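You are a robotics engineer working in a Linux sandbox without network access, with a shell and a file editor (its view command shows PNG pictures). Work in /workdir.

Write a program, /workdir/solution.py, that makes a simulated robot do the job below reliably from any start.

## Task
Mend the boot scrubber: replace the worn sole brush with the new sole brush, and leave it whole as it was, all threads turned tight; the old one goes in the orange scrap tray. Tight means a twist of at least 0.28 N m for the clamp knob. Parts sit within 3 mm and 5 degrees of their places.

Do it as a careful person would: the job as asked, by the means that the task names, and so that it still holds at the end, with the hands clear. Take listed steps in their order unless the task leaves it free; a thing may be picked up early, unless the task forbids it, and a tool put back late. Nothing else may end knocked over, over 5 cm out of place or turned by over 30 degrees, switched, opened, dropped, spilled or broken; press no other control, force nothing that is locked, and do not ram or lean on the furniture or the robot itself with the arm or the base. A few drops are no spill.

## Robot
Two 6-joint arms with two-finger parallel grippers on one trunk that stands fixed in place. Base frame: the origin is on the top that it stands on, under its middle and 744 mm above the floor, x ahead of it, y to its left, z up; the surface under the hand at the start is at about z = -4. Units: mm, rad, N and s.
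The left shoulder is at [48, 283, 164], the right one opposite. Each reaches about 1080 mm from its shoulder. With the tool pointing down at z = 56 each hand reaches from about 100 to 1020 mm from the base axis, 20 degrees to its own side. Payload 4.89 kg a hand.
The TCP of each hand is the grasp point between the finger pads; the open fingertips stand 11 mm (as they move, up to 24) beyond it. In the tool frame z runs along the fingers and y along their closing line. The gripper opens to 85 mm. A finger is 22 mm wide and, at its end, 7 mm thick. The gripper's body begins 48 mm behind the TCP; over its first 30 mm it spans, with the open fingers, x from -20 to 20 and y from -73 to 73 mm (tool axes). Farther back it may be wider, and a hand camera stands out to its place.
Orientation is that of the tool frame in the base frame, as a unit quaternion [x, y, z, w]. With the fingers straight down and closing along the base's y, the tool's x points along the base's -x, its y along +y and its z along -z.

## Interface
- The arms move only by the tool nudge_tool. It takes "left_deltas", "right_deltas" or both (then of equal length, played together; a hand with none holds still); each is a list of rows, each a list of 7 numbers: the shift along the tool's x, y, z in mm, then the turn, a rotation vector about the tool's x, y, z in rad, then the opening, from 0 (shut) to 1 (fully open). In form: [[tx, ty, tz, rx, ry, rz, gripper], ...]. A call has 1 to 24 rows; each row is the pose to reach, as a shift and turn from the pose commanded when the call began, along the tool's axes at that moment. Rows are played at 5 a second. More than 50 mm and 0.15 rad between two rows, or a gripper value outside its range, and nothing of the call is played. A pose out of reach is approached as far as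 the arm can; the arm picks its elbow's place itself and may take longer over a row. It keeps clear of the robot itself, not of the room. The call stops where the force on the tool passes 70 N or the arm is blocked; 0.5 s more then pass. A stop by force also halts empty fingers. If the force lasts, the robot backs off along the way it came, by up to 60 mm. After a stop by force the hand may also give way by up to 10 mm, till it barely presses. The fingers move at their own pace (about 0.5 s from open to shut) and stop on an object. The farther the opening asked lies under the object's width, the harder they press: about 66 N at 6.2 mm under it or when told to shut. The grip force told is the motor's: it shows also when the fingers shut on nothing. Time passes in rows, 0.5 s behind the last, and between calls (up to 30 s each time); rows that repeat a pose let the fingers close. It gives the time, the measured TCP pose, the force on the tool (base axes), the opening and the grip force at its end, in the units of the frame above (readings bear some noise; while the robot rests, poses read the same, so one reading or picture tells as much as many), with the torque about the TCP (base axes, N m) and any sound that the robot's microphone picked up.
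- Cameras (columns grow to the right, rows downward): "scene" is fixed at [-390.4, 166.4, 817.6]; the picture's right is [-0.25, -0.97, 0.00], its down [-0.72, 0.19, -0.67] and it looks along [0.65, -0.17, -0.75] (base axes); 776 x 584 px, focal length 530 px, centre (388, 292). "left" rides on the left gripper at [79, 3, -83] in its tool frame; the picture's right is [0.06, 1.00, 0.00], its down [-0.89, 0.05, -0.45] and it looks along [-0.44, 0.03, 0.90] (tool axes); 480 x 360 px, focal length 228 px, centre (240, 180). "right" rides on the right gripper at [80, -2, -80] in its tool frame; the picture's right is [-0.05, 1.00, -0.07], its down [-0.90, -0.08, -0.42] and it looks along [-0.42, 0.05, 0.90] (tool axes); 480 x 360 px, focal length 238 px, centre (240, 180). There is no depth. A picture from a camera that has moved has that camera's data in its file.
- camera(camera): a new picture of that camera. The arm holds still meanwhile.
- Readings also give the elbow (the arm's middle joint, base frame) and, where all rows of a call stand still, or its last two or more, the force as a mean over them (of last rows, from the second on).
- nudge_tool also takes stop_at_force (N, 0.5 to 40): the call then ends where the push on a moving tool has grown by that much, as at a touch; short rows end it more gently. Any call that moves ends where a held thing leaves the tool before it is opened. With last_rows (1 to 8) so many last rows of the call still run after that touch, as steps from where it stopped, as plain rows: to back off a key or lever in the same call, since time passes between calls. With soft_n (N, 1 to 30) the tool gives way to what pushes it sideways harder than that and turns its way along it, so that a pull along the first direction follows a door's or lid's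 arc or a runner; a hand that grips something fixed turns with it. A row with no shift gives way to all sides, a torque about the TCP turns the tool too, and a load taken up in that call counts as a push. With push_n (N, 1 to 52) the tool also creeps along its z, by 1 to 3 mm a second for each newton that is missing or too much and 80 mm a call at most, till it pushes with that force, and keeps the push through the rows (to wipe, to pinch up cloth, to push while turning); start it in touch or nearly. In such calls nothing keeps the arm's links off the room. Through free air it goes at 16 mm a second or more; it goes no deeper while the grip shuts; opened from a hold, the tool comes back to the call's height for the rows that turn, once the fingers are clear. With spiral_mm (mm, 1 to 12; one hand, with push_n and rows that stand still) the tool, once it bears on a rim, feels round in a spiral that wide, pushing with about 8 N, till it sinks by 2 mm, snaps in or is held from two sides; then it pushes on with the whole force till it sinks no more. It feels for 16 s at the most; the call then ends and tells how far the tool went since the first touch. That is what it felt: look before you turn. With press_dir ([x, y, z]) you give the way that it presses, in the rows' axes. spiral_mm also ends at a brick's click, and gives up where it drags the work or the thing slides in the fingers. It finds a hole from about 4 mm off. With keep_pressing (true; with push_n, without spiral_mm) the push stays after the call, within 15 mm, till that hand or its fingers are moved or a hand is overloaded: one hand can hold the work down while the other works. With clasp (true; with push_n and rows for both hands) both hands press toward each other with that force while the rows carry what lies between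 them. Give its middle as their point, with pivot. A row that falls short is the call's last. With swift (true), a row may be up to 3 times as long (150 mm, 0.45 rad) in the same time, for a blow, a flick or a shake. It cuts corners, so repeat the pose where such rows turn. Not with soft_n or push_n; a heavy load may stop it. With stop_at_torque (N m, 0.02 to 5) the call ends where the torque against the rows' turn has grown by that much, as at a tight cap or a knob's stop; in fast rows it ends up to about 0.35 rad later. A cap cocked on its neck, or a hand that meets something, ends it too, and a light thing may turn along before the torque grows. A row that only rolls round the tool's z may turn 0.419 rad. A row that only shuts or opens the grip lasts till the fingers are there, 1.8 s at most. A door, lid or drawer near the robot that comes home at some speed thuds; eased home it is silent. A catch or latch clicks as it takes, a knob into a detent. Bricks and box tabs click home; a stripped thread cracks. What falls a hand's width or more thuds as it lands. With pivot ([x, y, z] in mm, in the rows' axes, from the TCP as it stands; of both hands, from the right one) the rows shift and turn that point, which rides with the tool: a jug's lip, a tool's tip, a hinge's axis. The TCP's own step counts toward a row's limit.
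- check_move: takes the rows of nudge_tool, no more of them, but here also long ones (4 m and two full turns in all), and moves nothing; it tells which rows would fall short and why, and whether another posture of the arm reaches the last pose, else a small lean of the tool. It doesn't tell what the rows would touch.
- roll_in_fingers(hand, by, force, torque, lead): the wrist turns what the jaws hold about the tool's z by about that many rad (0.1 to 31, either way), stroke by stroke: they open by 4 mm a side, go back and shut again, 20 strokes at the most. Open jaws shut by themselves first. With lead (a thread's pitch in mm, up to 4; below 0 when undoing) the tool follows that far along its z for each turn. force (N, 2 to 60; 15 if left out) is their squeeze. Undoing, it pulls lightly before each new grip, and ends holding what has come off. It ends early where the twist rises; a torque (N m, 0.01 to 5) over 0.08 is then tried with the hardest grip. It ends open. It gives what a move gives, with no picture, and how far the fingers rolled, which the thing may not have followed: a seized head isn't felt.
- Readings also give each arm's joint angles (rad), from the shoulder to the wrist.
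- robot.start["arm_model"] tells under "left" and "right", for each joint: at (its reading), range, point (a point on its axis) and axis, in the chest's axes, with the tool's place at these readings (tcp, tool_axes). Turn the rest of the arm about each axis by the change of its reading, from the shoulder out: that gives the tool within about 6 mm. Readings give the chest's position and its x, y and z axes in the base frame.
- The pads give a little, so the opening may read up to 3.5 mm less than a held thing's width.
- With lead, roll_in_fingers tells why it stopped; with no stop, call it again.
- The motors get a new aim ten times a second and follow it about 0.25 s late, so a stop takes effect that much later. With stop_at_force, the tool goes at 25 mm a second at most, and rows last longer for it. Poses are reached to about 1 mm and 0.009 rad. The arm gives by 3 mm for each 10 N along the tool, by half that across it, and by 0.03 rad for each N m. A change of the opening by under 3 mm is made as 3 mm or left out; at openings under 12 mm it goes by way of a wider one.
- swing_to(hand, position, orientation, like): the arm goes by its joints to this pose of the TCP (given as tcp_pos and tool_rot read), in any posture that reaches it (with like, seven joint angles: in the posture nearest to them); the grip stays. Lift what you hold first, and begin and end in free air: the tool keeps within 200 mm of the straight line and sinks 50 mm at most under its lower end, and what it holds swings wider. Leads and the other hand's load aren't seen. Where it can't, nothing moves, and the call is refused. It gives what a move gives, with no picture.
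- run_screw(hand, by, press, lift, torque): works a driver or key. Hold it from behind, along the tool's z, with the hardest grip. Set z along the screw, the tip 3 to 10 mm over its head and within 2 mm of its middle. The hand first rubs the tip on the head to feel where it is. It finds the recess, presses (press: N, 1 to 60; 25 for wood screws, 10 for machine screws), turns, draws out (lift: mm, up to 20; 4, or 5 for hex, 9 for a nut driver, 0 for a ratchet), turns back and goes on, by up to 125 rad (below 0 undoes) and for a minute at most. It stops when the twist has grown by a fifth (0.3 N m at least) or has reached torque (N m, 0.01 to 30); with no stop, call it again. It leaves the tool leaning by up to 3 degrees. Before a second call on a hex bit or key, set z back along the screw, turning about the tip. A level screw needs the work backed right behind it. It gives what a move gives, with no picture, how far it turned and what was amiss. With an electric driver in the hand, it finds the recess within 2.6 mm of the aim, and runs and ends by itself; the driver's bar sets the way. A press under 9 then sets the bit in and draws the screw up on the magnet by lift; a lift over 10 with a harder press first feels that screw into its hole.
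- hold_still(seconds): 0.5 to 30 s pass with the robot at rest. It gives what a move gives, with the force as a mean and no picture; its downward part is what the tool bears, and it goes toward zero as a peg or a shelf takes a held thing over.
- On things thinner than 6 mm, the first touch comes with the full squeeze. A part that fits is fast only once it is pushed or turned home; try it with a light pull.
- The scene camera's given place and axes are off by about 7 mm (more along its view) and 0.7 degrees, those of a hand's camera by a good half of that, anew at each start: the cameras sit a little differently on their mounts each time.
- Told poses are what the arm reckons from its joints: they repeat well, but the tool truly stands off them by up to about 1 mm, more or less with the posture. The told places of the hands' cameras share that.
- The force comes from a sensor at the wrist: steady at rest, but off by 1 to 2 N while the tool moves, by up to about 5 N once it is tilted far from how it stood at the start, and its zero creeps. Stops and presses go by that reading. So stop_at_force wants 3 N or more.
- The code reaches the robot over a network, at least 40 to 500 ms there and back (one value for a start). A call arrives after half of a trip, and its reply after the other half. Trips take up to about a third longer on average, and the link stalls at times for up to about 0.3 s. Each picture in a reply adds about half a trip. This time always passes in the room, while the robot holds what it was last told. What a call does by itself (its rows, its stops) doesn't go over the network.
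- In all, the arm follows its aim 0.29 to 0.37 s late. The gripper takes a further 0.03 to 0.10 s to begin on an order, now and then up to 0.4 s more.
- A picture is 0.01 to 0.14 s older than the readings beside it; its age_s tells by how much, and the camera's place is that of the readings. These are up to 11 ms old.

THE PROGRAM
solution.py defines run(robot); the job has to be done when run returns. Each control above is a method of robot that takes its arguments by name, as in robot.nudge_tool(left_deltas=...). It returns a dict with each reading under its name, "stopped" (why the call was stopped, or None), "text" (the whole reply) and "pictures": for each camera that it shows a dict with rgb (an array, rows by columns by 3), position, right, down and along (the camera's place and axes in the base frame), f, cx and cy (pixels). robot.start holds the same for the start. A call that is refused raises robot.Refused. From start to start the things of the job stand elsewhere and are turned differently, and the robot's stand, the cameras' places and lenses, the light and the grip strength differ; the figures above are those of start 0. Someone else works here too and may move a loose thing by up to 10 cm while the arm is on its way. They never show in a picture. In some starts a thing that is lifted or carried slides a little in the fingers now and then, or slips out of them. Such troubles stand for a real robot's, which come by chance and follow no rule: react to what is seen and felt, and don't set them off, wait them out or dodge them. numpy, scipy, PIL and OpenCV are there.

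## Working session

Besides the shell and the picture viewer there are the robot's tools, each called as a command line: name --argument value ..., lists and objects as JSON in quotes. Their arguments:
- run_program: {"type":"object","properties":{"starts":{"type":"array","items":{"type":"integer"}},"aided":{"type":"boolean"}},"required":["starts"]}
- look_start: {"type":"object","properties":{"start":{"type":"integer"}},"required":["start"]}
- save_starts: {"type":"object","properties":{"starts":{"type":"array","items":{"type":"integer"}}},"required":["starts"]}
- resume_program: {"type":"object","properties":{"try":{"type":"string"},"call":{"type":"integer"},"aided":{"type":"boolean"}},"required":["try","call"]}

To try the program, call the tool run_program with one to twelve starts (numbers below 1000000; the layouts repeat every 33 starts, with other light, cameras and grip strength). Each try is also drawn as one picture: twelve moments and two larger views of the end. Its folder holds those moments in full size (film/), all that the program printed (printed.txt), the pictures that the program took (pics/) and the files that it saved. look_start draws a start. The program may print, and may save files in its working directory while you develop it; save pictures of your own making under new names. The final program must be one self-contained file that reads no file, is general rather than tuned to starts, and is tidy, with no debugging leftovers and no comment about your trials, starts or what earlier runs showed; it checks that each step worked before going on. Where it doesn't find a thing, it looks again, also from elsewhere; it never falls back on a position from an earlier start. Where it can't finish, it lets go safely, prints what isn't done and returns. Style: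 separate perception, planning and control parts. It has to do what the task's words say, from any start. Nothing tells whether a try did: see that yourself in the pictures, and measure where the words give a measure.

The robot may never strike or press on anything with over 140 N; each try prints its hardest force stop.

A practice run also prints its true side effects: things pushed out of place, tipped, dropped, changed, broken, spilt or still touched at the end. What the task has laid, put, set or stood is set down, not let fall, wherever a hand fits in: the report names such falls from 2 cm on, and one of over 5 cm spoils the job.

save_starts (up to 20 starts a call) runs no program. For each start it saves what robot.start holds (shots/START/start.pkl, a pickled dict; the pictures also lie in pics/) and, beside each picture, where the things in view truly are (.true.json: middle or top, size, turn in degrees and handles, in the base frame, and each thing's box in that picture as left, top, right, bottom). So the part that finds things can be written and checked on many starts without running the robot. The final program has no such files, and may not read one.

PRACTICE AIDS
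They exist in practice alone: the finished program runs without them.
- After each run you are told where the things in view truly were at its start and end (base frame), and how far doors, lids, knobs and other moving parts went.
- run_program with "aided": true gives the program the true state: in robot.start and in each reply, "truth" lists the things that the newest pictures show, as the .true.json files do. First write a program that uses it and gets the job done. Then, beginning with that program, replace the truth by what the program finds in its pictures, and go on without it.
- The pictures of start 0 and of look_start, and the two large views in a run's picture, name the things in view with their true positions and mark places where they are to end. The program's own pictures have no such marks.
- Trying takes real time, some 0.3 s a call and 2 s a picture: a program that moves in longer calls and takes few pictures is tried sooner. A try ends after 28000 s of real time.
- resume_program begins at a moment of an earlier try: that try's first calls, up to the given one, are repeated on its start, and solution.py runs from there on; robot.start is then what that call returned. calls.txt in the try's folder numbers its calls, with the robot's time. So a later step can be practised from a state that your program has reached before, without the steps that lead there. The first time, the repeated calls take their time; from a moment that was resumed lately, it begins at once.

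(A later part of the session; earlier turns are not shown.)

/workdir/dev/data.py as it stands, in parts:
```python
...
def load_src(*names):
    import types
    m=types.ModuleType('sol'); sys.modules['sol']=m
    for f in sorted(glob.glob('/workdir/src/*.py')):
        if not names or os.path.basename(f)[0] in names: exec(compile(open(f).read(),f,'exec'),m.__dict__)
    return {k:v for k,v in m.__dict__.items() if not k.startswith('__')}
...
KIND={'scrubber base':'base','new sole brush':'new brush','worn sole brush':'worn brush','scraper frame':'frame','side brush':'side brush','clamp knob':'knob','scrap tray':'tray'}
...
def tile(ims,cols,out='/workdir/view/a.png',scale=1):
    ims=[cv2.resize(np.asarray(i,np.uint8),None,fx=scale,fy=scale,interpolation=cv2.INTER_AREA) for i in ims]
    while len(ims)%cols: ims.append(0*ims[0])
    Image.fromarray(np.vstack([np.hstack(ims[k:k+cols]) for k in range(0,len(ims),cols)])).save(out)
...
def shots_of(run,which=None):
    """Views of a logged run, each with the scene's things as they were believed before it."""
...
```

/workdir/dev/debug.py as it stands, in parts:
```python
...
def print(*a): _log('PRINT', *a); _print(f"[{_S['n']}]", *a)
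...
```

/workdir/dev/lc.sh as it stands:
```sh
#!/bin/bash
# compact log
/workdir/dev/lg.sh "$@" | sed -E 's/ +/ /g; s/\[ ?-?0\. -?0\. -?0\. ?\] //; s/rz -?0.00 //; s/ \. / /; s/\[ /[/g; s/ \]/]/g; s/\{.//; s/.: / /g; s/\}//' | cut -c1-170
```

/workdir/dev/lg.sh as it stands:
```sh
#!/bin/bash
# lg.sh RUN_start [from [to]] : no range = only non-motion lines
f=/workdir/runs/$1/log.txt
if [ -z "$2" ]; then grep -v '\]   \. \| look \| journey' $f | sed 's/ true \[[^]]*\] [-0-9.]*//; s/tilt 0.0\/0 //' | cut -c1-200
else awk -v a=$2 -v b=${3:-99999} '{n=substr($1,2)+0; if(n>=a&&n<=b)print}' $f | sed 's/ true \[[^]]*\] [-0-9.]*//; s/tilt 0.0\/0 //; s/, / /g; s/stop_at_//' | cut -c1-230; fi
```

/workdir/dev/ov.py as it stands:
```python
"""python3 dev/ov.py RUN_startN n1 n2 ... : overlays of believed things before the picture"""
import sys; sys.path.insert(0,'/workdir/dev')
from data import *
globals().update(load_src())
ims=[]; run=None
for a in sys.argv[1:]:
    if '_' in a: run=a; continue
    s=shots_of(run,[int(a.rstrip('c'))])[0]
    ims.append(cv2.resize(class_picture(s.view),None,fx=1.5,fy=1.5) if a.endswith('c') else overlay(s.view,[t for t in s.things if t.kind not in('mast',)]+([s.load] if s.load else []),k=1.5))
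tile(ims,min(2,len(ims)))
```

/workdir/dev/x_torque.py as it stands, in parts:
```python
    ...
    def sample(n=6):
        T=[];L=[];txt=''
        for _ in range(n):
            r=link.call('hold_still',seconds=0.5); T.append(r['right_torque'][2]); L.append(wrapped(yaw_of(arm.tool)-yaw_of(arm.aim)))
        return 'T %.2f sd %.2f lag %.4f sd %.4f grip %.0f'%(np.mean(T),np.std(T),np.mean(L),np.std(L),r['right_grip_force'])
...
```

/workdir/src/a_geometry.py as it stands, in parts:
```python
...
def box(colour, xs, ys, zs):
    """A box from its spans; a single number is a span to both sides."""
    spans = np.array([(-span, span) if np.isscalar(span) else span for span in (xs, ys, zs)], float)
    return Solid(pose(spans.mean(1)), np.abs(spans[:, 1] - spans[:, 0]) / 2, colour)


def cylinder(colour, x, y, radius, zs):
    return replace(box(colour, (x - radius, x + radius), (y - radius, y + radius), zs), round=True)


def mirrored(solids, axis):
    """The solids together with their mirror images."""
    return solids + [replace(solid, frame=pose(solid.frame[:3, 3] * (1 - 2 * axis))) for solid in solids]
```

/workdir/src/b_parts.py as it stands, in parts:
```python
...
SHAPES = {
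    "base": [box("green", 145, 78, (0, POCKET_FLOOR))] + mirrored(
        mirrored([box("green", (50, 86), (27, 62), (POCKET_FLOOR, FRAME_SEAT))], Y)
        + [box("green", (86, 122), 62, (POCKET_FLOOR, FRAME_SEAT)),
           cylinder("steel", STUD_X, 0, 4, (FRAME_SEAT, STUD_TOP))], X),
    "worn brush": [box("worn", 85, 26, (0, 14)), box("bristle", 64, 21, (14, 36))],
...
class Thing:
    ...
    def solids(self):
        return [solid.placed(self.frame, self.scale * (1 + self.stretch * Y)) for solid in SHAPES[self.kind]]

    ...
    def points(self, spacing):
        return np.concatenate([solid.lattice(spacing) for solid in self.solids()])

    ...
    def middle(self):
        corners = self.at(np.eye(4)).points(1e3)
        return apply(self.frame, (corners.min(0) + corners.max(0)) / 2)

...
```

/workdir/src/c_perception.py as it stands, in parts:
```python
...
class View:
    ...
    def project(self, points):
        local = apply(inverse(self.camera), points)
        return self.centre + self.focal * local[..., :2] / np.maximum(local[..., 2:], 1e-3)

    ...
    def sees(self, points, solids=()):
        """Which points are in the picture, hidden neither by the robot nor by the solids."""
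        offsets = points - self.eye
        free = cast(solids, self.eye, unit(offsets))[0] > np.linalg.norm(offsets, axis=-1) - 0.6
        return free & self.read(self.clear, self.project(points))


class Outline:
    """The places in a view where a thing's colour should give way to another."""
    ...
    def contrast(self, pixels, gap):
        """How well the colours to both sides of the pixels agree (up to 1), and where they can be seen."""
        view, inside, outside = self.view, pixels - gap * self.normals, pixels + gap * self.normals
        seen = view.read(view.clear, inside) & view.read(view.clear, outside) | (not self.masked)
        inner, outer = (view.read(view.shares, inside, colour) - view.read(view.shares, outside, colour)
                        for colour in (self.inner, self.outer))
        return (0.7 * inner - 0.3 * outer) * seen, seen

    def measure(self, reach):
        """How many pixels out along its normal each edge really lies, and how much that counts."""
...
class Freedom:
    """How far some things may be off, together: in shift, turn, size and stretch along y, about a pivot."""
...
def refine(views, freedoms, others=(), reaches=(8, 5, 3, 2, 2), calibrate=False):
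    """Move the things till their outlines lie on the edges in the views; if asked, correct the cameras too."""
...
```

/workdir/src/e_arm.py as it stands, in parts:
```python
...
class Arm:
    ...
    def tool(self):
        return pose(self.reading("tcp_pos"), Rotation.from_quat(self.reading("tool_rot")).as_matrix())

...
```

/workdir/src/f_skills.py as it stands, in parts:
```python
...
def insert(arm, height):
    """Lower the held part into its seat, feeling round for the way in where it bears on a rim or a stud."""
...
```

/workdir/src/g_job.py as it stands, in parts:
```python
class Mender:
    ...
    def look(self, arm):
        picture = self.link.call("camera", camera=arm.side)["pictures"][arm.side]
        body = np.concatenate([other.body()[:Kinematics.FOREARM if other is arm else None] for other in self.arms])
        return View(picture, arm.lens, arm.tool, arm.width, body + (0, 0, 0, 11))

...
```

run_program --starts '[0,2,4,5,7,8,9,10]' --aided true

```text
start 0: the program ran to its end; ended at 880 s after 362 calls; force stops 0; side effects: none; picture: runs/027_start0/film.png
truly, at the start (base frame, mm): scrubber base middle [255.0, 18.0, 63.0], turned -58.0 degrees; new sole brush middle [147.0, -257.0, 17.0], turned 77.0 degrees; scraper frame middle [255.0, 18.0, 42.0], turned -58.0 degrees; side brush middle [207.0, 97.0, 70.0], turned -58.0 degrees; side brush middle [304.0, -61.0, 70.0], turned 122.0 degrees; clamp knob middle [197.0, 113.0, 127.0], turned -128.0 degrees; clamp knob middle [314.0, -77.0, 125.0], turned -58.0 degrees; worn sole brush middle [255.0, 18.0, 30.0], turned -58.0 degrees; orange scrap tray top [3.0, 194.0, 0.0], turned -61.0 degrees; scrubber leaflet middle [476.0, 67.0, 123.0], turned -58.0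 degrees
truly, at the end (base frame, mm): scrubber base middle [255.0, 17.0, 63.0], turned -58.0 degrees; new sole brush middle [255.0, 18.0, 30.0], turned -59.0 degrees; scraper frame middle [254.0, 17.0, 42.0], turned -59.0 degrees; side brush middle [207.0, 95.0, 70.0], turned -58.0 degrees; side brush middle [302.0, -62.0, 70.0], turned 122.0 degrees; clamp knob middle [196.0, 112.0, 125.0], turned -12.0 degrees; clamp knob middle [313.0, -78.0, 125.0], turned -13.0 degrees; worn sole brush middle [-1.0, 191.0, 21.0], turned -151.0 degrees; orange scrap tray top [3.0, 194.0, 0.0], turned -61.0 degrees; scrubber leaflet middle [476.0, 67.0, 123.0], turned -58.0 degrees

start 2: the program ran to its end; ended at 1105 s after 408 calls; force stops 0; side effects: none; picture: runs/027_start2/film.png
truly, at the start (base frame, mm): scrubber base middle [252.0, -19.0, 58.0], turned -79.0 degrees; new sole brush middle [362.0, -215.0, 17.0], turned -161.0 degrees; scraper frame middle [252.0, -19.0, 39.0], turned -79.0 degrees; side brush middle [237.0, 61.0, 64.0], turned -79.0 degrees; side brush middle [268.0, -99.0, 64.0], turned 101.0 degrees; clamp knob middle [233.0, 78.0, 113.0], turned -79.0 degrees; clamp knob middle [271.0, -116.0, 113.0], turned -79.0 degrees; worn sole brush middle [252.0, -19.0, 29.0], turned -79.0 degrees; scrubber leaflet middle [528.0, -5.0, 139.0], turned -73.0 degrees
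truly, at the end (base frame, mm): scrubber base middle [252.0, -19.0, 58.0], turned -79.0 degrees; new sole brush middle [253.0, -18.0, 29.0], turned 101.0 degrees; scraper frame middle [253.0, -18.0, 39.0], turned -79.0 degrees; side brush middle [237.0, 62.0, 64.0], turned -79.0 degrees; side brush middle [62.0, -147.0, 28.0], turned 88.0 degrees; clamp knob middle [75.0, 150.0, 10.0], turned -122.0 degrees; clamp knob middle [199.0, -250.0, 10.0], turned -140.0 degrees; worn sole brush middle [271.0, 246.0, 22.0], turned 18.0 degrees; orange scrap tray top [272.0, 246.0, 3.0], turned -72.0 degrees; scrap tray middle [272.0, 246.0, 17.0], turned -72.0 degrees; scrubber leaflet middle [528.0, -5.0, 139.0], turned -73.0 degrees
[244] Trying again: the side brush slipped out of the fingers.
[251] Trying again: the side brush is not where it was.
[282] Trying again: the side brush is nowhere to be seen.
[312] Trying again: the side brush is nowhere to be seen.
[344] Trying again: the side brush is nowhere to be seen.
[376] Trying again: the side brush is nowhere to be seen.
[406] Trying again: the side brush is nowhere to be seen.
[406] Stopped because the side brush could not be moved to its place. Not done: put the scrubber together and tighten the knobs.

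start 4: the program ran to its end; ended at 851 s after 334 calls; force stops 0; side effects: none; picture: runs/027_start4/film.png
truly, at the start (base frame, mm): scrubber base middle [162.0, -3.0, 61.0], turned -81.0 degrees; new sole brush middle [212.0, -304.0, 19.0], turned 45.0 degrees; scraper frame middle [162.0, -3.0, 42.0], turned -81.0 degrees; side brush middle [149.0, 81.0, 67.0], turned -81.0 degrees; side brush middle [175.0, -86.0, 67.0], turned 99.0 degrees; clamp knob middle [146.0, 98.0, 117.0], turned -81.0 degrees; clamp knob middle [177.0, -104.0, 117.0], turned -81.0 degrees; worn sole brush middle [162.0, -3.0, 30.0], turned -81.0 degrees; scrubber leaflet middle [536.0, 128.0, 125.0], turned -78.0 degrees
truly, at the end (base frame, mm): scrubber base middle [161.0, -3.0, 61.0], turned -81.0 degrees; new sole brush middle [161.0, -3.0, 30.0], turned -81.0 degrees; scraper frame middle [160.0, -3.0, 42.0], turned -81.0 degrees; side brush middle [149.0, 81.0, 67.0], turned -81.0 degrees; side brush middle [174.0, -86.0, 67.0], turned 99.0 degrees; clamp knob middle [145.0, 98.0, 117.0], turned -20.0 degrees; clamp knob middle [176.0, -104.0, 117.0], turned -21.0 degrees; worn sole brush middle [240.0, 276.0, 22.0], turned 39.0 degrees; orange scrap tray top [245.0, 280.0, 3.0], turned -51.0 degrees; scrap tray middle [245.0, 280.0, 16.0], turned -51.0 degrees; scrubber leaflet middle [536.0, 128.0, 125.0], turned -78.0 degrees

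start 5: the program ran to its end; ended at 506 s after 228 calls; force stops 0; side effects: none; picture: runs/027_start5/film.png
truly, at the start (base frame, mm): scrubber base middle [277.0, -145.0, 58.0], turned -90.0 degrees; new sole brush middle [231.0, -397.0, 14.0], turned -105.0 degrees; scraper frame middle [277.0, -145.0, 38.0], turned -90.0 degrees; side brush middle [277.0, -58.0, 64.0], turned -90.0 degrees; side brush middle [277.0, -233.0, 64.0], turned 90.0 degrees; clamp knob middle [277.0, -39.0, 116.0], turned 28.0 degrees; clamp knob middle [276.0, -251.0, 117.0], turned -116.0 degrees; worn sole brush middle [277.0, -145.0, 26.0], turned -90.0 degrees; orange scrap tray top [269.0, 191.0, -2.0], turned -97.0 degrees; scrubber leaflet middle [610.0, -199.0, 117.0], turned -89.0 degrees
truly, at the end (base frame, mm): scrubber base middle [277.0, -145.0, 58.0], turned -90.0 degrees; new sole brush middle [199.0, -486.0, 14.0], turned -105.0 degrees; scraper frame middle [550.0, 249.0, 11.0], turned -90.0 degrees; side brush middle [325.0, 374.0, 34.0], turned -90.0 degrees; side brush middle [400.0, -450.0, 34.0], turned 60.0 degrees; clamp knob middle [274.0, -572.0, 6.0], turned -179.0 degrees
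[50] Trying again: the right arm did not get where it was sent (stopped in row 8 (right hand): the force on the tool changed by as much as was asked; the commanded pose now lies on the row's line, as far along as the tool got).
[181] Trying again: the tray is not where it was.
[224] Trying again: the new brush has been moved.
[228] Stopped because the new brush could not be moved to its place. Not done: fit the new brush; put the scrubber together and tighten the knobs.

start 7: the program ran to its end; ended at 853 s after 374 calls; force stops 0; side effects: none; picture: runs/027_start7/film.png
truly, at the start (base frame, mm): scrubber base middle [259.0, -19.0, 57.0], turned -83.0 degrees; new sole brush middle [297.0, -345.0, 16.0], turned 65.0 degrees; scraper frame middle [259.0, -19.0, 38.0], turned -83.0 degrees; side brush middle [249.0, 61.0, 62.0], turned -83.0 degrees; side brush middle [268.0, -100.0, 62.0], turned 97.0 degrees; clamp knob middle [247.0, 78.0, 111.0], turned 82.0 degrees; clamp knob middle [270.0, -116.0, 111.0], turned -168.0 degrees; worn sole brush middle [259.0, -19.0, 27.0], turned -83.0 degrees; orange scrap tray top [243.0, 256.0, 1.0], turned -103.0 degrees; scrubber leaflet middle [470.0, -59.0, 132.0], turned -83.0 degrees; scrap tray middle [243.0, 256.0, 14.0], turned -103.0 degrees
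truly, at the end (base frame, mm): scrubber base middle [257.0, -19.0, 57.0], turned -84.0 degrees; new sole brush middle [258.0, -18.0, 27.0], turned -84.0 degrees; scraper frame middle [257.0, -19.0, 38.0], turned -84.0 degrees; side brush middle [249.0, 62.0, 62.0], turned -84.0 degrees; side brush middle [265.0, -100.0, 62.0], turned 96.0 degrees; clamp knob middle [247.0, 78.0, 110.0], turned 50.0 degrees; clamp knob middle [268.0, -116.0, 110.0], turned -174.0 degrees; worn sole brush middle [242.0, 258.0, 20.0], turned -13.0 degrees; orange scrap tray top [243.0, 256.0, 1.0], turned -103.0 degrees; scrubber leaflet middle [470.0, -59.0, 132.0], turned -83.0 degrees; scrap tray middle [243.0, 256.0, 14.0], turned -103.0 degrees
[186] Trying again: the frame slipped out of the fingers.
[194] Trying again: the frame has been moved.

start 8: the program ran to its end; ended at 813 s after 354 calls; force stops 0; side effects: none; picture: runs/027_start8/film.png
truly, at the start (base frame, mm): scrubber base middle [306.0, -44.0, 59.0], turned -86.0 degrees; new sole brush middle [197.0, -297.0, 13.0], turned -179.0 degrees; scraper frame middle [306.0, -44.0, 38.0], turned -86.0 degrees; side brush middle [300.0, 48.0, 65.0], turned -86.0 degrees; side brush middle [311.0, -136.0, 65.0], turned 94.0 degrees; clamp knob middle [299.0, 67.0, 121.0], turned -153.0 degrees; clamp knob middle [313.0, -155.0, 120.0], turned -86.0 degrees; worn sole brush middle [306.0, -44.0, 25.0], turned -86.0 degrees; scrubber leaflet middle [573.0, -147.0, 128.0], turned -91.0 degrees; scrap tray middle [311.0, 233.0, 8.0], turned -103.0 degrees
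truly, at the end (base frame, mm): scrubber base middle [305.0, -44.0, 59.0], turned -86.0 degrees; new sole brush middle [304.0, -45.0, 25.0], turned 94.0 degrees; scraper frame middle [304.0, -43.0, 38.0], turned -86.0 degrees; side brush middle [299.0, 49.0, 65.0], turned -86.0 degrees; side brush middle [310.0, -135.0, 65.0], turned 94.0 degrees; clamp knob middle [297.0, 67.0, 120.0], turned -47.0 degrees; clamp knob middle [312.0, -155.0, 120.0], turned -47.0 degrees; worn sole brush middle [320.0, 230.0, 16.0], turned 168.0 degrees; orange scrap tray top [311.0, 233.0, -5.0], turned -103.0 degrees; scrubber leaflet middle [573.0, -147.0, 128.0], turned -91.0 degrees; scrap tray middle [311.0, 233.0, 8.0], turned -103.0 degrees
[156] Trying again: the worn brush cannot be put down with this grip.
[173] Trying again: the worn brush has been moved.
[180] Trying again: the worn brush has been moved.

start 9: the program ran to its end; ended at 903 s after 363 calls; force stops 0; side effects: none; picture: runs/027_start9/film.png
truly, at the start (base frame, mm): scrubber base middle [355.0, -57.0, 61.0], turned -92.0 degrees; new sole brush middle [249.0, -397.0, 17.0], turned 32.0 degrees; scraper frame middle [355.0, -57.0, 41.0], turned -92.0 degrees; side brush middle [358.0, 30.0, 67.0], turned -92.0 degrees; side brush middle [352.0, -144.0, 67.0], turned 88.0 degrees; clamp knob middle [359.0, 48.0, 119.0], turned -92.0 degrees; clamp knob middle [352.0, -162.0, 121.0], turned 93.0 degrees; worn sole brush middle [355.0, -57.0, 29.0], turned -92.0 degrees; orange scrap tray top [334.0, 200.0, 1.0], turned -109.0 degrees; scrubber leaflet middle [579.0, -148.0, 124.0], turned -86.0 degrees; scrap tray middle [334.0, 200.0, 16.0], turned -109.0 degrees
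truly, at the end (base frame, mm): scrubber base middle [355.0, -57.0, 61.0], turned -92.0 degrees; new sole brush middle [354.0, -56.0, 29.0], turned -92.0 degrees; scraper frame middle [355.0, -56.0, 41.0], turned -92.0 degrees; side brush middle [359.0, 30.0, 67.0], turned -92.0 degrees; side brush middle [352.0, -143.0, 67.0], turned 88.0 degrees; clamp knob middle [359.0, 48.0, 119.0], turned 33.0 degrees; clamp knob middle [351.0, -162.0, 119.0], turned -33.0 degrees; worn sole brush middle [334.0, 201.0, 21.0], turned -19.0 degrees; orange scrap tray top [334.0, 200.0, 1.0], turned -109.0 degrees; scrubber leaflet middle [579.0, -148.0, 124.0], turned -86.0 degrees; scrap tray middle [334.0, 200.0, 16.0], turned -109.0 degrees
[176] Trying again: the fingers met something on their way to the new brush.
[182] Trying again: the new brush has been moved.
[212] Trying again: the frame slipped out of the fingers.

start 10: the program ran to its end; ended at 568 s after 241 calls; force stops 0; side effects: none; picture: runs/027_start10/film.png
truly, at the start (base frame, mm): scrubber base middle [309.0, -153.0, 52.0], turned -96.0 degrees; new sole brush middle [241.0, -419.0, 10.0], turned 121.0 degrees; scraper frame middle [309.0, -153.0, 33.0], turned -96.0 degrees; side brush middle [317.0, -71.0, 57.0], turned -96.0 degrees; side brush middle [301.0, -235.0, 57.0], turned 84.0 degrees; clamp knob middle [319.0, -54.0, 107.0], turned -96.0 degrees; clamp knob middle [299.0, -252.0, 107.0], turned -96.0 degrees; worn sole brush middle [309.0, -153.0, 22.0], turned -96.0 degrees; orange scrap tray top [224.0, 122.0, -5.0], turned -88.0 degrees; scrubber leaflet middle [548.0, -151.0, 122.0], turned -100.0 degrees
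truly, at the end (base frame, mm): scrubber base middle [308.0, -155.0, 52.0], turned -94.0 degrees; new sole brush middle [241.0, -419.0, 10.0], turned 121.0 degrees; scraper frame middle [476.0, 272.0, 7.0], turned -90.0 degrees; side brush middle [101.0, -175.0, 29.0], turned -30.0 degrees; side brush middle [475.0, -475.0, 29.0], turned 90.0 degrees; clamp knob middle [300.0, 277.0, 3.0], turned 103.0 degrees; worn sole brush middle [225.0, 122.0, 14.0], turned -178.0 degrees; orange scrap tray top [224.0, 122.0, -5.0], turned -88.0 degrees; scrap tray middle [224.0, 122.0, 9.0], turned -88.0 degrees; scrubber leaflet middle [548.0, -151.0, 122.0], turned -100.0 degrees
[80] Trying again: the knob slipped out of the fingers.
[174] Trying again: the tray is not where it was.
[200] Trying again: the tray is not where it was.
[238] Stopped because the new brush could not be moved to its place. Not done: fit the new brush; put the scrubber together and tighten the knobs.
```

```bash
cd /workdir && cat > dev/tq.sh <<'E'
#!/bin/bash
for r in "$@"; do echo -n "${r##*/}:"; grep -a "rz 0.07 g\|torque" $r/log.txt | awk '{match($0,/T \[[^]]*\]/); t=substr($0,RSTART+3,RLENGTH-4); split(t,a,", "); if($0~/stop_at_torque/){n++; if($0~/stopped/){printf " |%d S%s:",n,a[3]; n=0}} else printf " %s", a[3]}'; echo; done
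E
chmod +x dev/tq.sh; dev/tq.sh runs/027_start{0,4,7,8,9}; grep -a "SLID" runs/027_*/log.txt | sed 's/ true \[[^]]*\] [-0-9.]*//; s/runs.027_//; s/.log.txt//' | cut -c1-200; for a in "2 240 252" "7 184 194" "9 210 218" "10 77 86"; do set -- $a; echo "== $1"; awk -v a=$2 -v b=$3 '{n=substr($1,2)+0; if(n>=a&&n<=b)print}' runs/027_start$1/log.txt | grep -a "held thing\|track\|discover\|g 0 " | sed -E 's/ F \[.*\] w/ w/; s/ +/ /g' | cut -c1-150; done
```

```text
027_start0: |26 S-0.19: 0.33 0.42 0.52 0.6 0.32 0.51 0.85 0.66 |7 S-0.15: 0.24 0.37 0.3 0.4 0.51 0.63 0.82
027_start4: |8 S-0.53: 0.51 0.58 0.56 |8 S-0.37: 0.38 0.3 0.14 0.59 0.7
027_start7: |6 S-0.23: 0.23 0.29 0.39 0.51 0.41 0.34 0.39 0.54 0.67 1.07 |23 S-0.25: 0.15 0.33 0.52 0.55 0.61 0.63
027_start8: -0.01 0.0 0.0 |7 S-0.59: 0.71 0.73 |7 S-0.53: 0.64 0.68
027_start9: |8 S-0.48: 0.56 0.52 0.43 0.71 0.78 |8 S-0.08: 0.05 0.13 0.15 0.4 0.51 0.53 0.56 0.75
start10:[44 140s] held knob err [-0.4  0.4  1.8] yaw 30.0 tilt 0.1/0  SLID [-4.   0.2  4.1] knob err [ 3.2 -1.5 -2.3] yaw -0.9 tilt 0.4/0 sup 0.90 27
start10:[99 293s] held knob err [-2.8  3.3 -1.1] yaw 16.3 tilt 0.3/0  SLID [-5.4  0.1 -0.2] knob err [ 0.  -1.3 -0.9] yaw -0.5 tilt 0.3/0 sup 0.95 29
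start10:[174 426s] held worn brush err [1.5 0.5 5.1] yaw -0.4 tilt 0.3/2  SLID [-1.4 -0.1  8.5] worn brush err [ 0.7  0.4 -3.5] yaw -0.3 tilt 1.0/2 sup 0.94 101
start10:[179 440s] held worn brush err [ 1.3  0.  -1.1] yaw -0.1 tilt 0.1/4  SLID [-0.2  0.   2.2] worn brush err [ 0.9  0.  -3.3] yaw -0.3 tilt 4.1/4 sup 0.69 98
start2:[50 153s] held knob err [-0.5  1.1  2.4] yaw -9.6 tilt 0.1/0  SLID [-2.6  0.2  2.1] knob err [ 1.  -1.   0.3] yaw 0.2 tilt 1.4/0 sup 0.95 27
start2:[201 465s] held frame err [-0.1  1.3 14.9] yaw -0.1 tilt 0.3/1  SLID [-1.  -0.  11.4] frame err [-0.   0.3  3.4] yaw -0.2 tilt 1.3/1 sup 0.97 122
start4:[49 162s] held knob err [ 0.4 -0.2  2.6] yaw 1.1 tilt 0.1/0  SLID [-2.7  0.1  3.3] knob err [ 2.6  1.3 -0.7] yaw 0.4 tilt 0.7/0 sup 0.91 29
start4:[88 280s] held knob err [-0.5  0.6  2. ] yaw -3.7 tilt 0.4/1  SLID [-3.4 -0.1  1.8] knob err [ 1.1 -2.4  0.2] yaw -0.1 tilt 1.1/1 sup 0.96 32
start4:[125 348s] held side brush err [-0.5 -0.9  2.4] yaw -0.1 tilt 0.1/0  SLID [-2.5  0.8  2.5] side brush err [-1.3  1.6 -0.1] yaw 0.0 tilt 0.9/0 sup 0.91 90
start4:[262 620s] held knob err [-0.9 -0.3  2.8] yaw -0.7 tilt 0.4/0  SLID [-2.6  0.2  3.6] knob err [ 1.6 -1.1 -0.8] yaw -1.3 tilt 1.0/0 sup 0.83 25
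start4:[301 740s] held knob err [0.4 0.1 2.4] yaw -0.4 tilt 0.2/0  SLID [-2.3  0.4  3. ] knob err [ 2.   1.9 -0.6] yaw 0.1 tilt 0.6/0 sup 0.88 26
start5:[45 139s] held knob err [-0.7  0.2  1.7] yaw 21.1 tilt 0.5/1  SLID [-3.4 -0.5  1.9] knob err [ 2.7 -0.2 -0.2] yaw -0.5 tilt 2.0/1 sup 0.91 36
start5:[73 182s] held knob err [0.3 0.4 1.7] yaw 0.3 tilt 0.2/0  SLID [-3.6 -0.2  3.2] knob err [ 1.8 -2.8 -1.5] yaw 0.4 tilt 0.6/0 sup 0.92 32
start5:[109 284s] held knob err [-0.4 -1.7  0.7] yaw 5.2 tilt 0.2/0  SLID [-4.6 -0.3  1.7] knob err [ 2.1  2.1 -1.1] yaw -0.6 tilt 0.8/0 sup 0.96 39
start5:[162 379s] held frame err [-0.3  2.6  1.8] yaw 0.0 tilt 0.2/0  SLID [-2.5 -0.1 -2.2] frame err [-0.4  0.   4. ] yaw -0.2 tilt 1.6/0 sup 0.81 134
start7:[42 127s] held knob err [-0.4  0.   3.5] yaw -13.6 tilt 0.2/0  SLID [-2.1  0.1  2.5] knob err [1.4 1.2 1. ] yaw -0.0 tilt 1.0/0 sup 0.93 32
start7:[76 214s] held knob err [-0.9  0.8  3. ] yaw -5.9 tilt 0.3/0  SLID [-2.1  0.   3.5] knob err [ 0.9 -0.2 -0.5] yaw 0.3 tilt 0.5/0 sup 0.87 23
start7:[168 387s] held new brush err [ 0.7 -2.1  8.5] yaw -0.4 tilt 0.2/7  SLID [-1.3 -0.2  9.7] new brush err [ 0.4 -1.  -1.2] yaw -0.3 tilt 6.6/7 sup 0.91 123
start7:[231 518s] held side brush err [1.6 0.8 6.1] yaw -0.3 tilt 0.2/0  SLID [0.3 0.2 6.1] side brush err [ 1.2  0.9 -0. ] yaw -0.1 tilt 0.2/0 sup 0.91 100
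start8:[44 140s] held knob err [-1.  -0.1  2.5] yaw 12.8 tilt 0.4/0  SLID [-3.9 -0.6  2.5] knob err [ 2.7  1.3 -0.1] yaw 0.1 tilt 0.4/0 sup 0.84 39
start8:[273 588s] held side brush err [ 2.4 -0.4  2.4] yaw 0.8 tilt 0.1/0  SLID [-0.  -0.8  3.6] side brush err [ 2.5 -1.2 -1.2] yaw 0.6 tilt 0.7/0 sup 0.91 128
start9:[161 410s] held worn brush err [ 0.3 -0.4  3.1] yaw -0.4 tilt 0.0/0  SLID [-0.7  0.1  4.7] worn brush err [-0.1 -0.2 -1.6] yaw -0.2 tilt 0.6/0 sup 0.95 73
== 2
[242 545s] track True side brush err [ 2.2 -0.8 0.9] yaw -0.3 tilt 0.0/0 true [50.0, -174.0, 36.0] 90.0 sup 0.95 139
[243 548s] . r 2 [ 0. -0. 0.] rz -0.00 g 0 -> [52.4, -191.0, 84.2] w 35.5 89.8 
[244 549s] . r 5 [ 0. -0. -125.] rz -0.00 g 0 -> [52.5, -190.7, 188.9] w 0.0 72.9 stopped in row 5 (right hand): the held thing
[249 557s] discover True side brush err [ -0.3 -15.5 8.9] yaw -180.0 tilt 0.0/40 true [62.0, -147.0, 28.0] 88.0 sup 0.71 68 0.4s
[251 560s] track False side brush err [ -0.3 -15.5 8.9] yaw -180.0 tilt 0.0/40 true [62.0, -147.0, 28.0] 88.0 sup 0.33 94
== 7
[184 415s] track True frame err [-0.5 0.1 1.9] yaw 0.4 tilt 0.0/0 true [378.0, 451.0, 13.0] 0.0 sup 0.87 164
[185 418s] . l 2 [0. 0. 0.] rz 0.00 g 0 -> [376.0, 387.9, 31.1] w 2.7 41.3 
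[186 420s] . l 5 [ 0. 0. -135.] rz 0.00 g 0 -> [375.7, 388.2, 138.7] w 0.0 38.1 stopped in row 5 (left hand): the held thing 
[192 432s] discover True frame err [-1. -0.3 1.9] yaw -179.6 tilt 0.0/0 true [378.0, 451.0, 13.0] 0.0 sup 0.88 207 2.3s
[194 441s] track True frame err [ 0.8 -0.1 1.9] yaw 0.3 tilt 0.0/0 true [378.0, 451.0, 13.0] 0.0 sup 0.89 195
== 9
[210 505s] . r 2 [0. 0. 0.] rz -0.00 g 0 -> [500.3, -456.4, 30.0] w 2.9 57.1 
[211 507s] . r 5 [ 0. 0. -135.] rz -0.00 g 0 -> [499.9, -455.8, 165.3] w 2.9 57.1 
[212 510s] . r 21 [219.4 399.3 -26.4] rz -1.55 g 0 -> [500.7, -456.2, 342.0] w 0.0 45.7 stopped in row 5 (right hand): the held thing heard: thud
[215 513s] discover True frame err [-0.4 0.9 -0.2] yaw 0.0 tilt 0.0/0 true [502.0, -525.0, 14.0] 179.0 sup 0.96 211 1.8s
[217 518s] track True frame err [-2.4 0.6 -0.2] yaw -0.1 tilt 0.0/0 true [502.0, -525.0, 14.0] 179.0 sup 0.91 236
== 10
[79 248s] . l 2 [0. 0. 0.] rz 0.00 g 0 -> [317.9, -54.0, 141.1] w 35.9 55.5 
[80 249s] . l 3 [ 0. 0. -14.4] rz 0.00 g 0 {'stop_at_force': 25.5} -> [317.7, -54.2, 156.2] w 0.0 40.5 stopped in row 3 (left hand): the held thing 
```

```bash
cd /workdir
grep -a "^\[50 " runs/027_start5/log.txt | cut -c1-420 | head -1; for a in "8 147 182" "5 178 186" "10 172 202"; do set -- $a; echo "== $1"; awk -v a=$2 -v b=$3 '{n=substr($1,2)+0; if(n>=a&&n<=b)print}' runs/027_start$1/log.txt | grep -a "held\|track\|discover\|PLAN" | sed -E 's/ F \[.*\] w/ w/; s/ +/ /g' | cut -c1-130; done; python3 dev/ov.py 027_start5 181 027_start10 200
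```

```text
[50 147s]   . r 10 [ 0.8 -0.  18. ] rz 0.00 g 0 {'stop_at_force': 3.5} -> [270.6, -574.7, 23.9] F [-0.5, 0.0, 1.3] T [-0.03, -0.06, 0.0] w 38.7 37.8 stopped in row 8 (right hand): the force on t right hand out of reach, approached as far as the arm can: row 8 (row 8: the arm would meet the robot's body; short by 4.0 mm and 0.0 rad)
== 8
[152 363s] held worn brush err [-1.5 0.8 0.2] yaw 0.6 tilt 0.1/0 
[152 363s] track True tray err [10.5 -0.4 2. ] yaw 2.8 tilt 0.0/0 true [311.0, 233.0, 8.0] -103.0 sup 0.14 325
[154 365s] held worn brush err [-0.8 -0.3 -0.4] yaw 0.7 tilt 0.1/0 
[154 365s] track True tray err [-52.1 10.2 2.3] yaw 2.7 tilt 0.0/0 true [311.0, 233.0, 8.0] -103.0 sup 0.19 266
[156 367s] held worn brush err [-1.9 -0.2 0. ] yaw 0.6 tilt 0.1/0 
[156 367s] track True tray err [ 3.3 -0.1 2.1] yaw -0.2 tilt 0.0/0 true [311.0, 233.0, 8.0] -103.0 sup 0.13 340
[160 378s] held worn brush err [ 0.6 1.1 -0.4] yaw -0.0 tilt 0.2/0 
[166 387s] track True worn brush err [ 0.3 0. -0.5] yaw 0.2 tilt 0.0/0 true [475.0, 374.0, 13.0] -90.0 sup 0.85 109
[166 387s] PLAN worn brush ('left', array([-4.9, 0. , 24.5]), 'cost 0', 'to', array([314.3, 232.9, -2.4])) 0.2s
[170 395s] track True worn brush err [ 0.6 -1.1 -0.5] yaw 0.2 tilt 0.0/0 true [475.0, 374.0, 13.0] -90.0 sup 0.75 109
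[173 399s] track True worn brush err [ 1.1 18.5 -0.5] yaw 0.1 tilt 0.0/0 true [475.0, 374.0, 13.0] -90.0 sup 0.66 92
[177 413s] PLAN worn brush ('left', array([-4.9, 0. , 24.5]), 'cost 0', 'to', array([314.3, 232.9, -2.4])) 0.2s
[180 415s] track True worn brush err [ 0.5 -1.1 -0.5] yaw 0.2 tilt 0.0/0 true [475.0, 374.0, 13.0] -90.0 sup 0.73 111
== 5
[181 410s] held worn brush err [-0.1 -0.1 -0.3] yaw 0.3 tilt 0.1/0 
[181 410s] track False tray err [ 2.6 -1. 0.5] yaw -0.8 tilt 0.0/0 true [269.0, 191.0, 11.0] -97.0 sup 0.43 208
[186 424s] held worn brush err [ 0.5 -0.1 -0.8] yaw -0.3 tilt 0.2/0 
== 10
[174 426s] held worn brush err [1.5 0.5 5.1] yaw -0.4 tilt 0.3/2 SLID [-1.4 -0.1 8.5] worn brush err [ 0.7 0.4 -3.5] yaw -0.3 tilt
[174 426s] track False tray err [ 0.2 -0.5 0.4] yaw -0.6 tilt 0.0/0 true [224.0, 122.0, 9.0] -88.0 sup 0.29 271
[179 440s] held worn brush err [ 1.3 0. -1.1] yaw -0.1 tilt 0.1/4 SLID [-0.2 0. 2.2] worn brush err [ 0.9 0. -3.3] yaw -0.3 tilt 4
[185 450s] track True worn brush err [ 0.3 0.5 -1. ] yaw 0.1 tilt 0.0/0 true [125.0, 225.0, 10.0] -180.0 sup 0.77 90
[189 462s] discover True tray err [-0.5 0.8 0.4] yaw -0.3 tilt 0.0/0 true [224.0, 122.0, 9.0] -88.0 sup 0.71 124 0.6s
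[189 462s] PLAN worn brush ('right', array([-5.2, 0. , 25.5]), 'cost 0', 'to', array([223.5, 122.8, -4. ])) 0.2s
[193 474s] track True worn brush err [ 0.3 0.2 -1. ] yaw 0.1 tilt 0.0/0 true [125.0, 225.0, 10.0] -180.0 sup 0.80 94
[196 478s] track False worn brush err [ 0.3 0.2 -1. ] yaw 0.1 tilt 0.0/0 true [125.0, 225.0, 10.0] -180.0 sup 0.51 131
[200 484s] held worn brush err [ 0.2 0.1 -1.3] yaw -0.4 tilt 0.2/0 
[200 484s] track False tray err [-0.5 0.8 0.4] yaw -0.3 tilt 0.0/0 true [224.0, 122.0, 9.0] -88.0 sup 0.41 276
```

View /workdir/view/a.png

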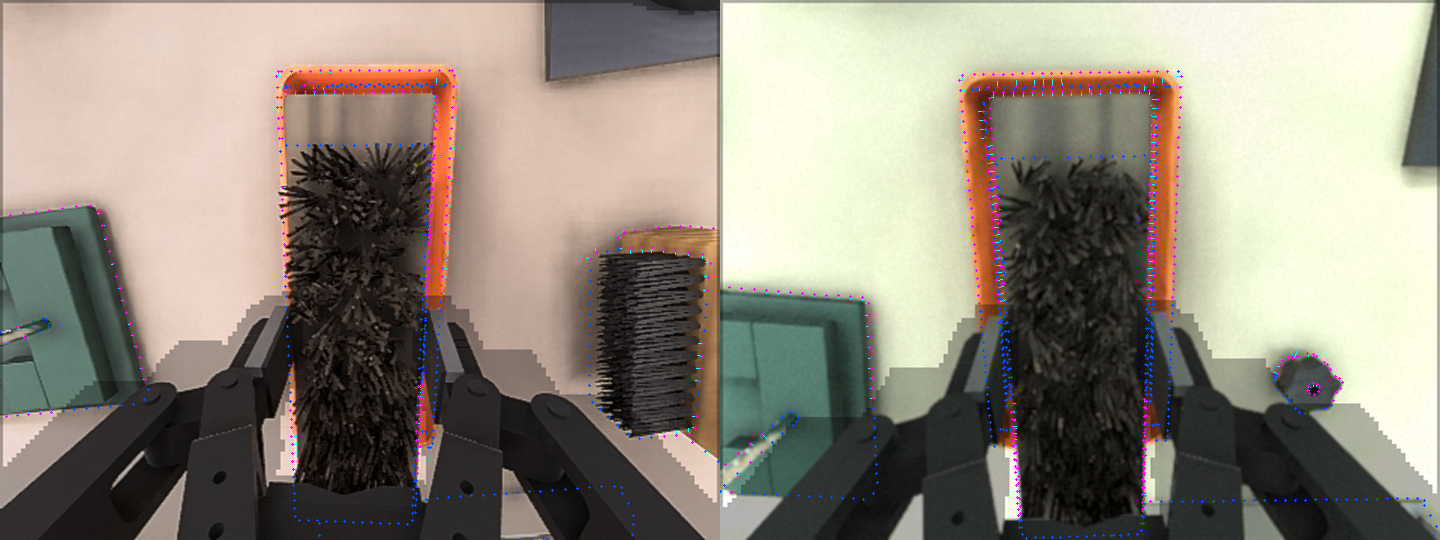

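```bash
cd /workdir && cat > dev/crop.py <<'E'
import sys; sys.path.insert(0,'/workdir/dev')
from data import *
globals().update(load_src())
def crop(v,t,others,size=300,margin=1.25):
    px=v.project(t.points(10)); c=(px.min(0)+px.max(0))/2; r=max(px.max(0)-px.min(0))/2*margin; k=size/2/r
    M=np.array([[k,0,size/2-k*c[0]],[0,k,size/2-k*c[1]]]); im=cv2.warpAffine(np.uint8(255*(v.image/255)**0.6),M,(size,size),flags=cv2.INTER_CUBIC)
    o=Outline(v,t,others,3)
    for p in v.project(o.points): cv2.circle(im,tuple(np.int32(np.rint(M@[*p,1]))),0,(255,0,255),2)
    return im
if __name__=='__main__':
    kind=sys.argv[1]; ims=[]
    for run in sys.argv[2:]:
        c=[]
        for s in shots_of(run,lambda r:r['things'] and r['n']>24):
            al=s.things+([s.load] if s.load else [])
            for t in al:
                if t.kind==kind and s.view.sees(t.points(10),[x for o in al if o is not t for x in o.solids()]).mean()>0.6:
                    d=t.middle-s.view.eye; c.append((t is s.load,np.linalg.norm(d),-d[2]/np.linalg.norm(d),s,t,[o for o in al if o is not t]))
        picks=[min(c,key=lambda x:x[1]-999*x[0]),min(c,key=lambda x:x[1]+999*x[0]),min(c,key=lambda x:x[1]+600*x[2]+999*x[0])]
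        ims+=[crop(x[3].view,x[4],x[5],240) for x in picks]
    tile(ims,6)
E
python3 dev/crop.py knob 027_start4 027_start9 && cp view/a.png view/b.png && python3 dev/crop.py tray 027_start4 027_start9 && python3 -c "
from PIL import Image; import numpy as np
Image.fromarray(np.vstack([np.array(Image.open('view/'+f)) for f in ('b.png','a.png')])).save('view/a.png')"
```

```text
(no output)
```

View /workdir/view/a.png

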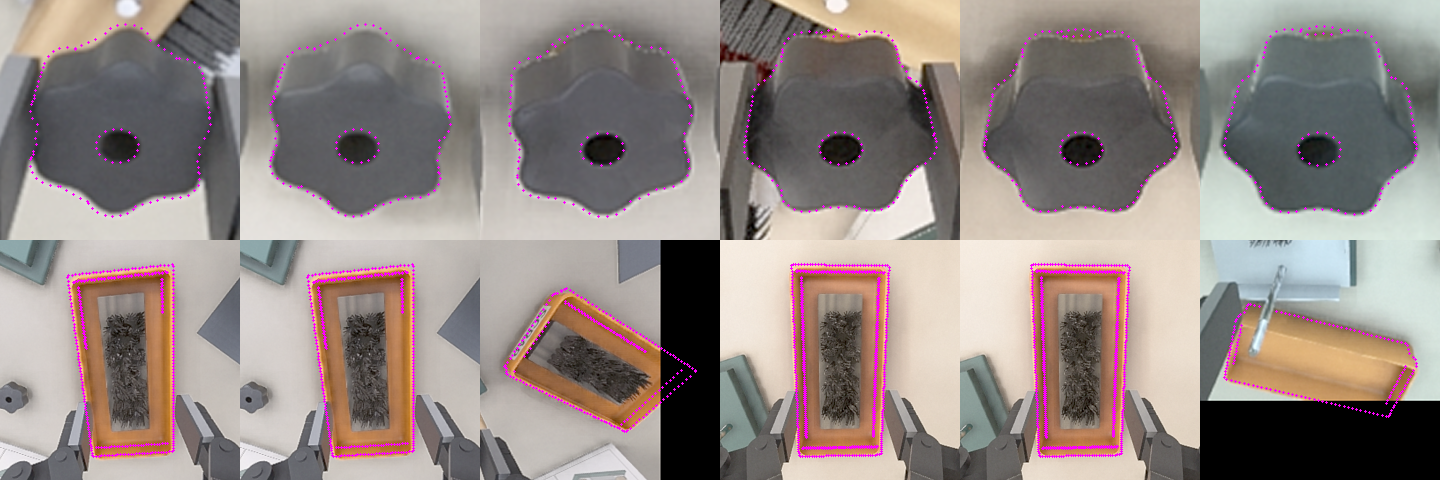

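```bash
cd /workdir && cat > dev/calib.py <<'E'
import sys; sys.path.insert(0,'/workdir/dev')
from data import *
globals().update(load_src()); import sol, random; np.set_printoptions(precision=2,suppress=True)
MODELS={
'knob':([16.5,8,24,13,4.3,14,5.5],[.5,1,.5,1,.3,.4,.4],lambda core,z0,z1,col,hole,ring,lobe:[cylinder("grey",0,0,core,(z0,z1)),cylinder("brass",0,0,col,(0,z0)),cylinder("black",0,0,hole,(-.05,z1+.05))]+[cylinder("grey",(ring+5.5-lobe)*np.cos(a),(ring+5.5-lobe)*np.sin(a),lobe,(z0,z1)) for a in np.arange(6)*np.pi/3]),
'tray':([52,111,55,116,25,35],[1.5,1.5,1,1,3,1.5],lambda a,b,c,d,e,f:[box("orange",a,b,(0,4))]+mirrored([box("orange",(a-2,c),d-5,(e,f)),box("orange",(a-2,a),b,(3,e))],X)+mirrored([box("orange",c-5,(b-2,d),(e,f)),box("orange",a,(b-2,b),(3,e))],Y)),
'side brush':([19,60,80,54,53,24,63,5],[.3,.4,.4,1.5,1.5,2,1.5,.3],lambda a,b,c,d,e,f,g,h:[box("wood",a,b,(0,c)),box("bristle",(a,d),e,(f,g)),cylinder("black",0,0,h,(-.05,c+.05))]),
'worn brush':([85,26,14,64,21,36],[.5,.3,.5,2,1,2],lambda a,b,c,d,e,f:[box("worn",a,b,(0,c)),box("bristle",d,e,(c,f))]),
'new brush':([85,26,14,64,20,38],[.5,.3,.5,2,1,2],lambda a,b,c,d,e,f:[box("wood",a,b,(0,c)),box("red",d,e,(c,f))]),
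'frame':([65,34,68,24,70,128,62,15,5.5,3],[1,1,.7,.5,.4,.6,3,1.5,.4,.5],lambda a,b,c,d,e,f,g,h,i,t:[box("steel",a,(-e,3-e),(t,b))]+mirrored([box("steel",c,(d,e),(0,t))],Y)+mirrored([box("steel",(c,f),e,(0,t)),box("steel",(f-3,f),g,(t,h)),cylinder("black",105,0,i,(-.05,t+.05))],X)),
}
kind=sys.argv[1]; p,st,fn=MODELS[kind]; p=np.array(p,float); st=np.array(st,float); D=[]; random.seed(0)
for run in ['027_start%d'%i for i in (0,4,7,8,9,10)]+['025_start%d'%i for i in (1,3,6)]:
    c=[]
    for s in shots_of(run,lambda r:r['things'] and r['n']>24 and not r['load']):
        for t in s.things:
            if t.kind==kind and np.linalg.norm(t.middle[:2]-s.view.tool[:2,3])<(90 if kind!='tray' else 200):
                o=[x for x in s.things if x is not t and np.linalg.norm(x.frame[:3,3]-t.frame[:3,3])<250]
                tr=[x for x in s.truth if KIND.get(x['name'])==kind and np.linalg.norm(x['centre']-t.middle)<7]
                if tr:
                    if 'foot_top_z' in tr[0]: t.frame[2,3]=(tr[0]['foot_top_z'][0]+tr[0]['centre'][2]-tr[0]['size'][2]/2)/2
                    c.append((s.view,t,o))
    D+=random.sample(c,min(4,len(c)))
def score(p):
    sol.SHAPES[kind]=fn(*p); tot=[]
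    for v,t,o in D:
        ol=Outline(v,t,o,3); off,w=ol.measure(3); vis=ol.contrast(v.project(ol.points),2.)[1]
        tot.append((w*np.exp(-off**2/2/1.2**2))[vis].mean() if vis.any() else 0)
    return np.mean(tot)
for rnd in range(4):
    sol.SHAPES[kind]=fn(*p)
    for v,t,o in D: refine([v],[Freedom([t],t.frame,(2,2,0),(0,0,.2))],o,(4,3,2))
    best=score(p); print(kind,len(D),round(best,3),p,flush=True)
    for i in range(len(p)):
        for sg in (1,-1):
            while True:
                q=p.copy(); q[i]+=sg*st[i]; s=score(q)
                if s>best+2e-4: best,p=s,q
                else: break
    st*=0.75
print(kind,round(best,3),p)
E
(for k in knob "worn brush" "new brush"; do timeout 280 python3 dev/calib.py "$k" | sed -n '1p;$p'; done > /tmp/c1 & for k in tray "side brush" frame; do timeout 190 python3 dev/calib.py "$k" | sed -n '1p;$p'; done > /tmp/c2; wait; cat /tmp/c1 /tmp/c2)
```

```text
knob 36 0.67 [16.5  8.  24.  13.   4.3 14.   5.5]
knob 0.701 [16.41  9.31 24.   12.    3.66 14.    6.2 ]
worn brush 29 0.444 [85. 26. 14. 64. 21. 36.]
worn brush 0.589 [85.   25.47 14.53 66.   23.98 27.09]
new brush 30 0.545 [85. 26. 14. 64. 20. 38.]
new brush 0.673 [85.   26.   14.73 60.   17.69 38.28]
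tray 27 0.657 [ 52. 111.  55. 116.  25.  35.]
tray 0.679 [ 52.   111.63  55.   116.    26.27  36.48]
side brush 36 0.788 [19. 60. 80. 54. 53. 24. 63.  5.]
side brush 0.834 [19.   60.   79.3  54.63 53.63 34.53 57.26  4.1 ]
frame 35 0.67 [ 65.   34.   68.   24.   70.  128.   62.   15.    5.5   3. ]
frame 0.848 [ 64.25  37.    68.    24.78  70.4  128.25  60.69  24.     3.9    4.29]
```

```bash
cd /workdir && python3 - <<'E'
import sys; sys.path.insert(0,'dev')
from crop import *
import sol
ims=[]
for run,kind in (('027_start9','frame'),('027_start4','frame'),('027_start9','side brush'),('027_start8','worn brush')):
    c=[]
    for s in shots_of(run,lambda r:r['things'] and r['n']>24):
        al=s.things+([s.load] if s.load else [])
        for t in s.things:
            if t.kind==kind and t not in s.assembly and s.view.sees(t.points(10),[x for o in al if o is not t for x in o.solids()]).mean()>0.6:
                d=t.middle-s.view.eye; c.append((np.linalg.norm(d),-d[2]/np.linalg.norm(d),s,t,[o for o in al if o is not t]))
    x=min(c,key=lambda x:x[0]+300*x[1]); ims.append(crop(x[2].view,x[3],x[4],400,1.0))
tile(ims,4)
E
```

```text
(no output)
```

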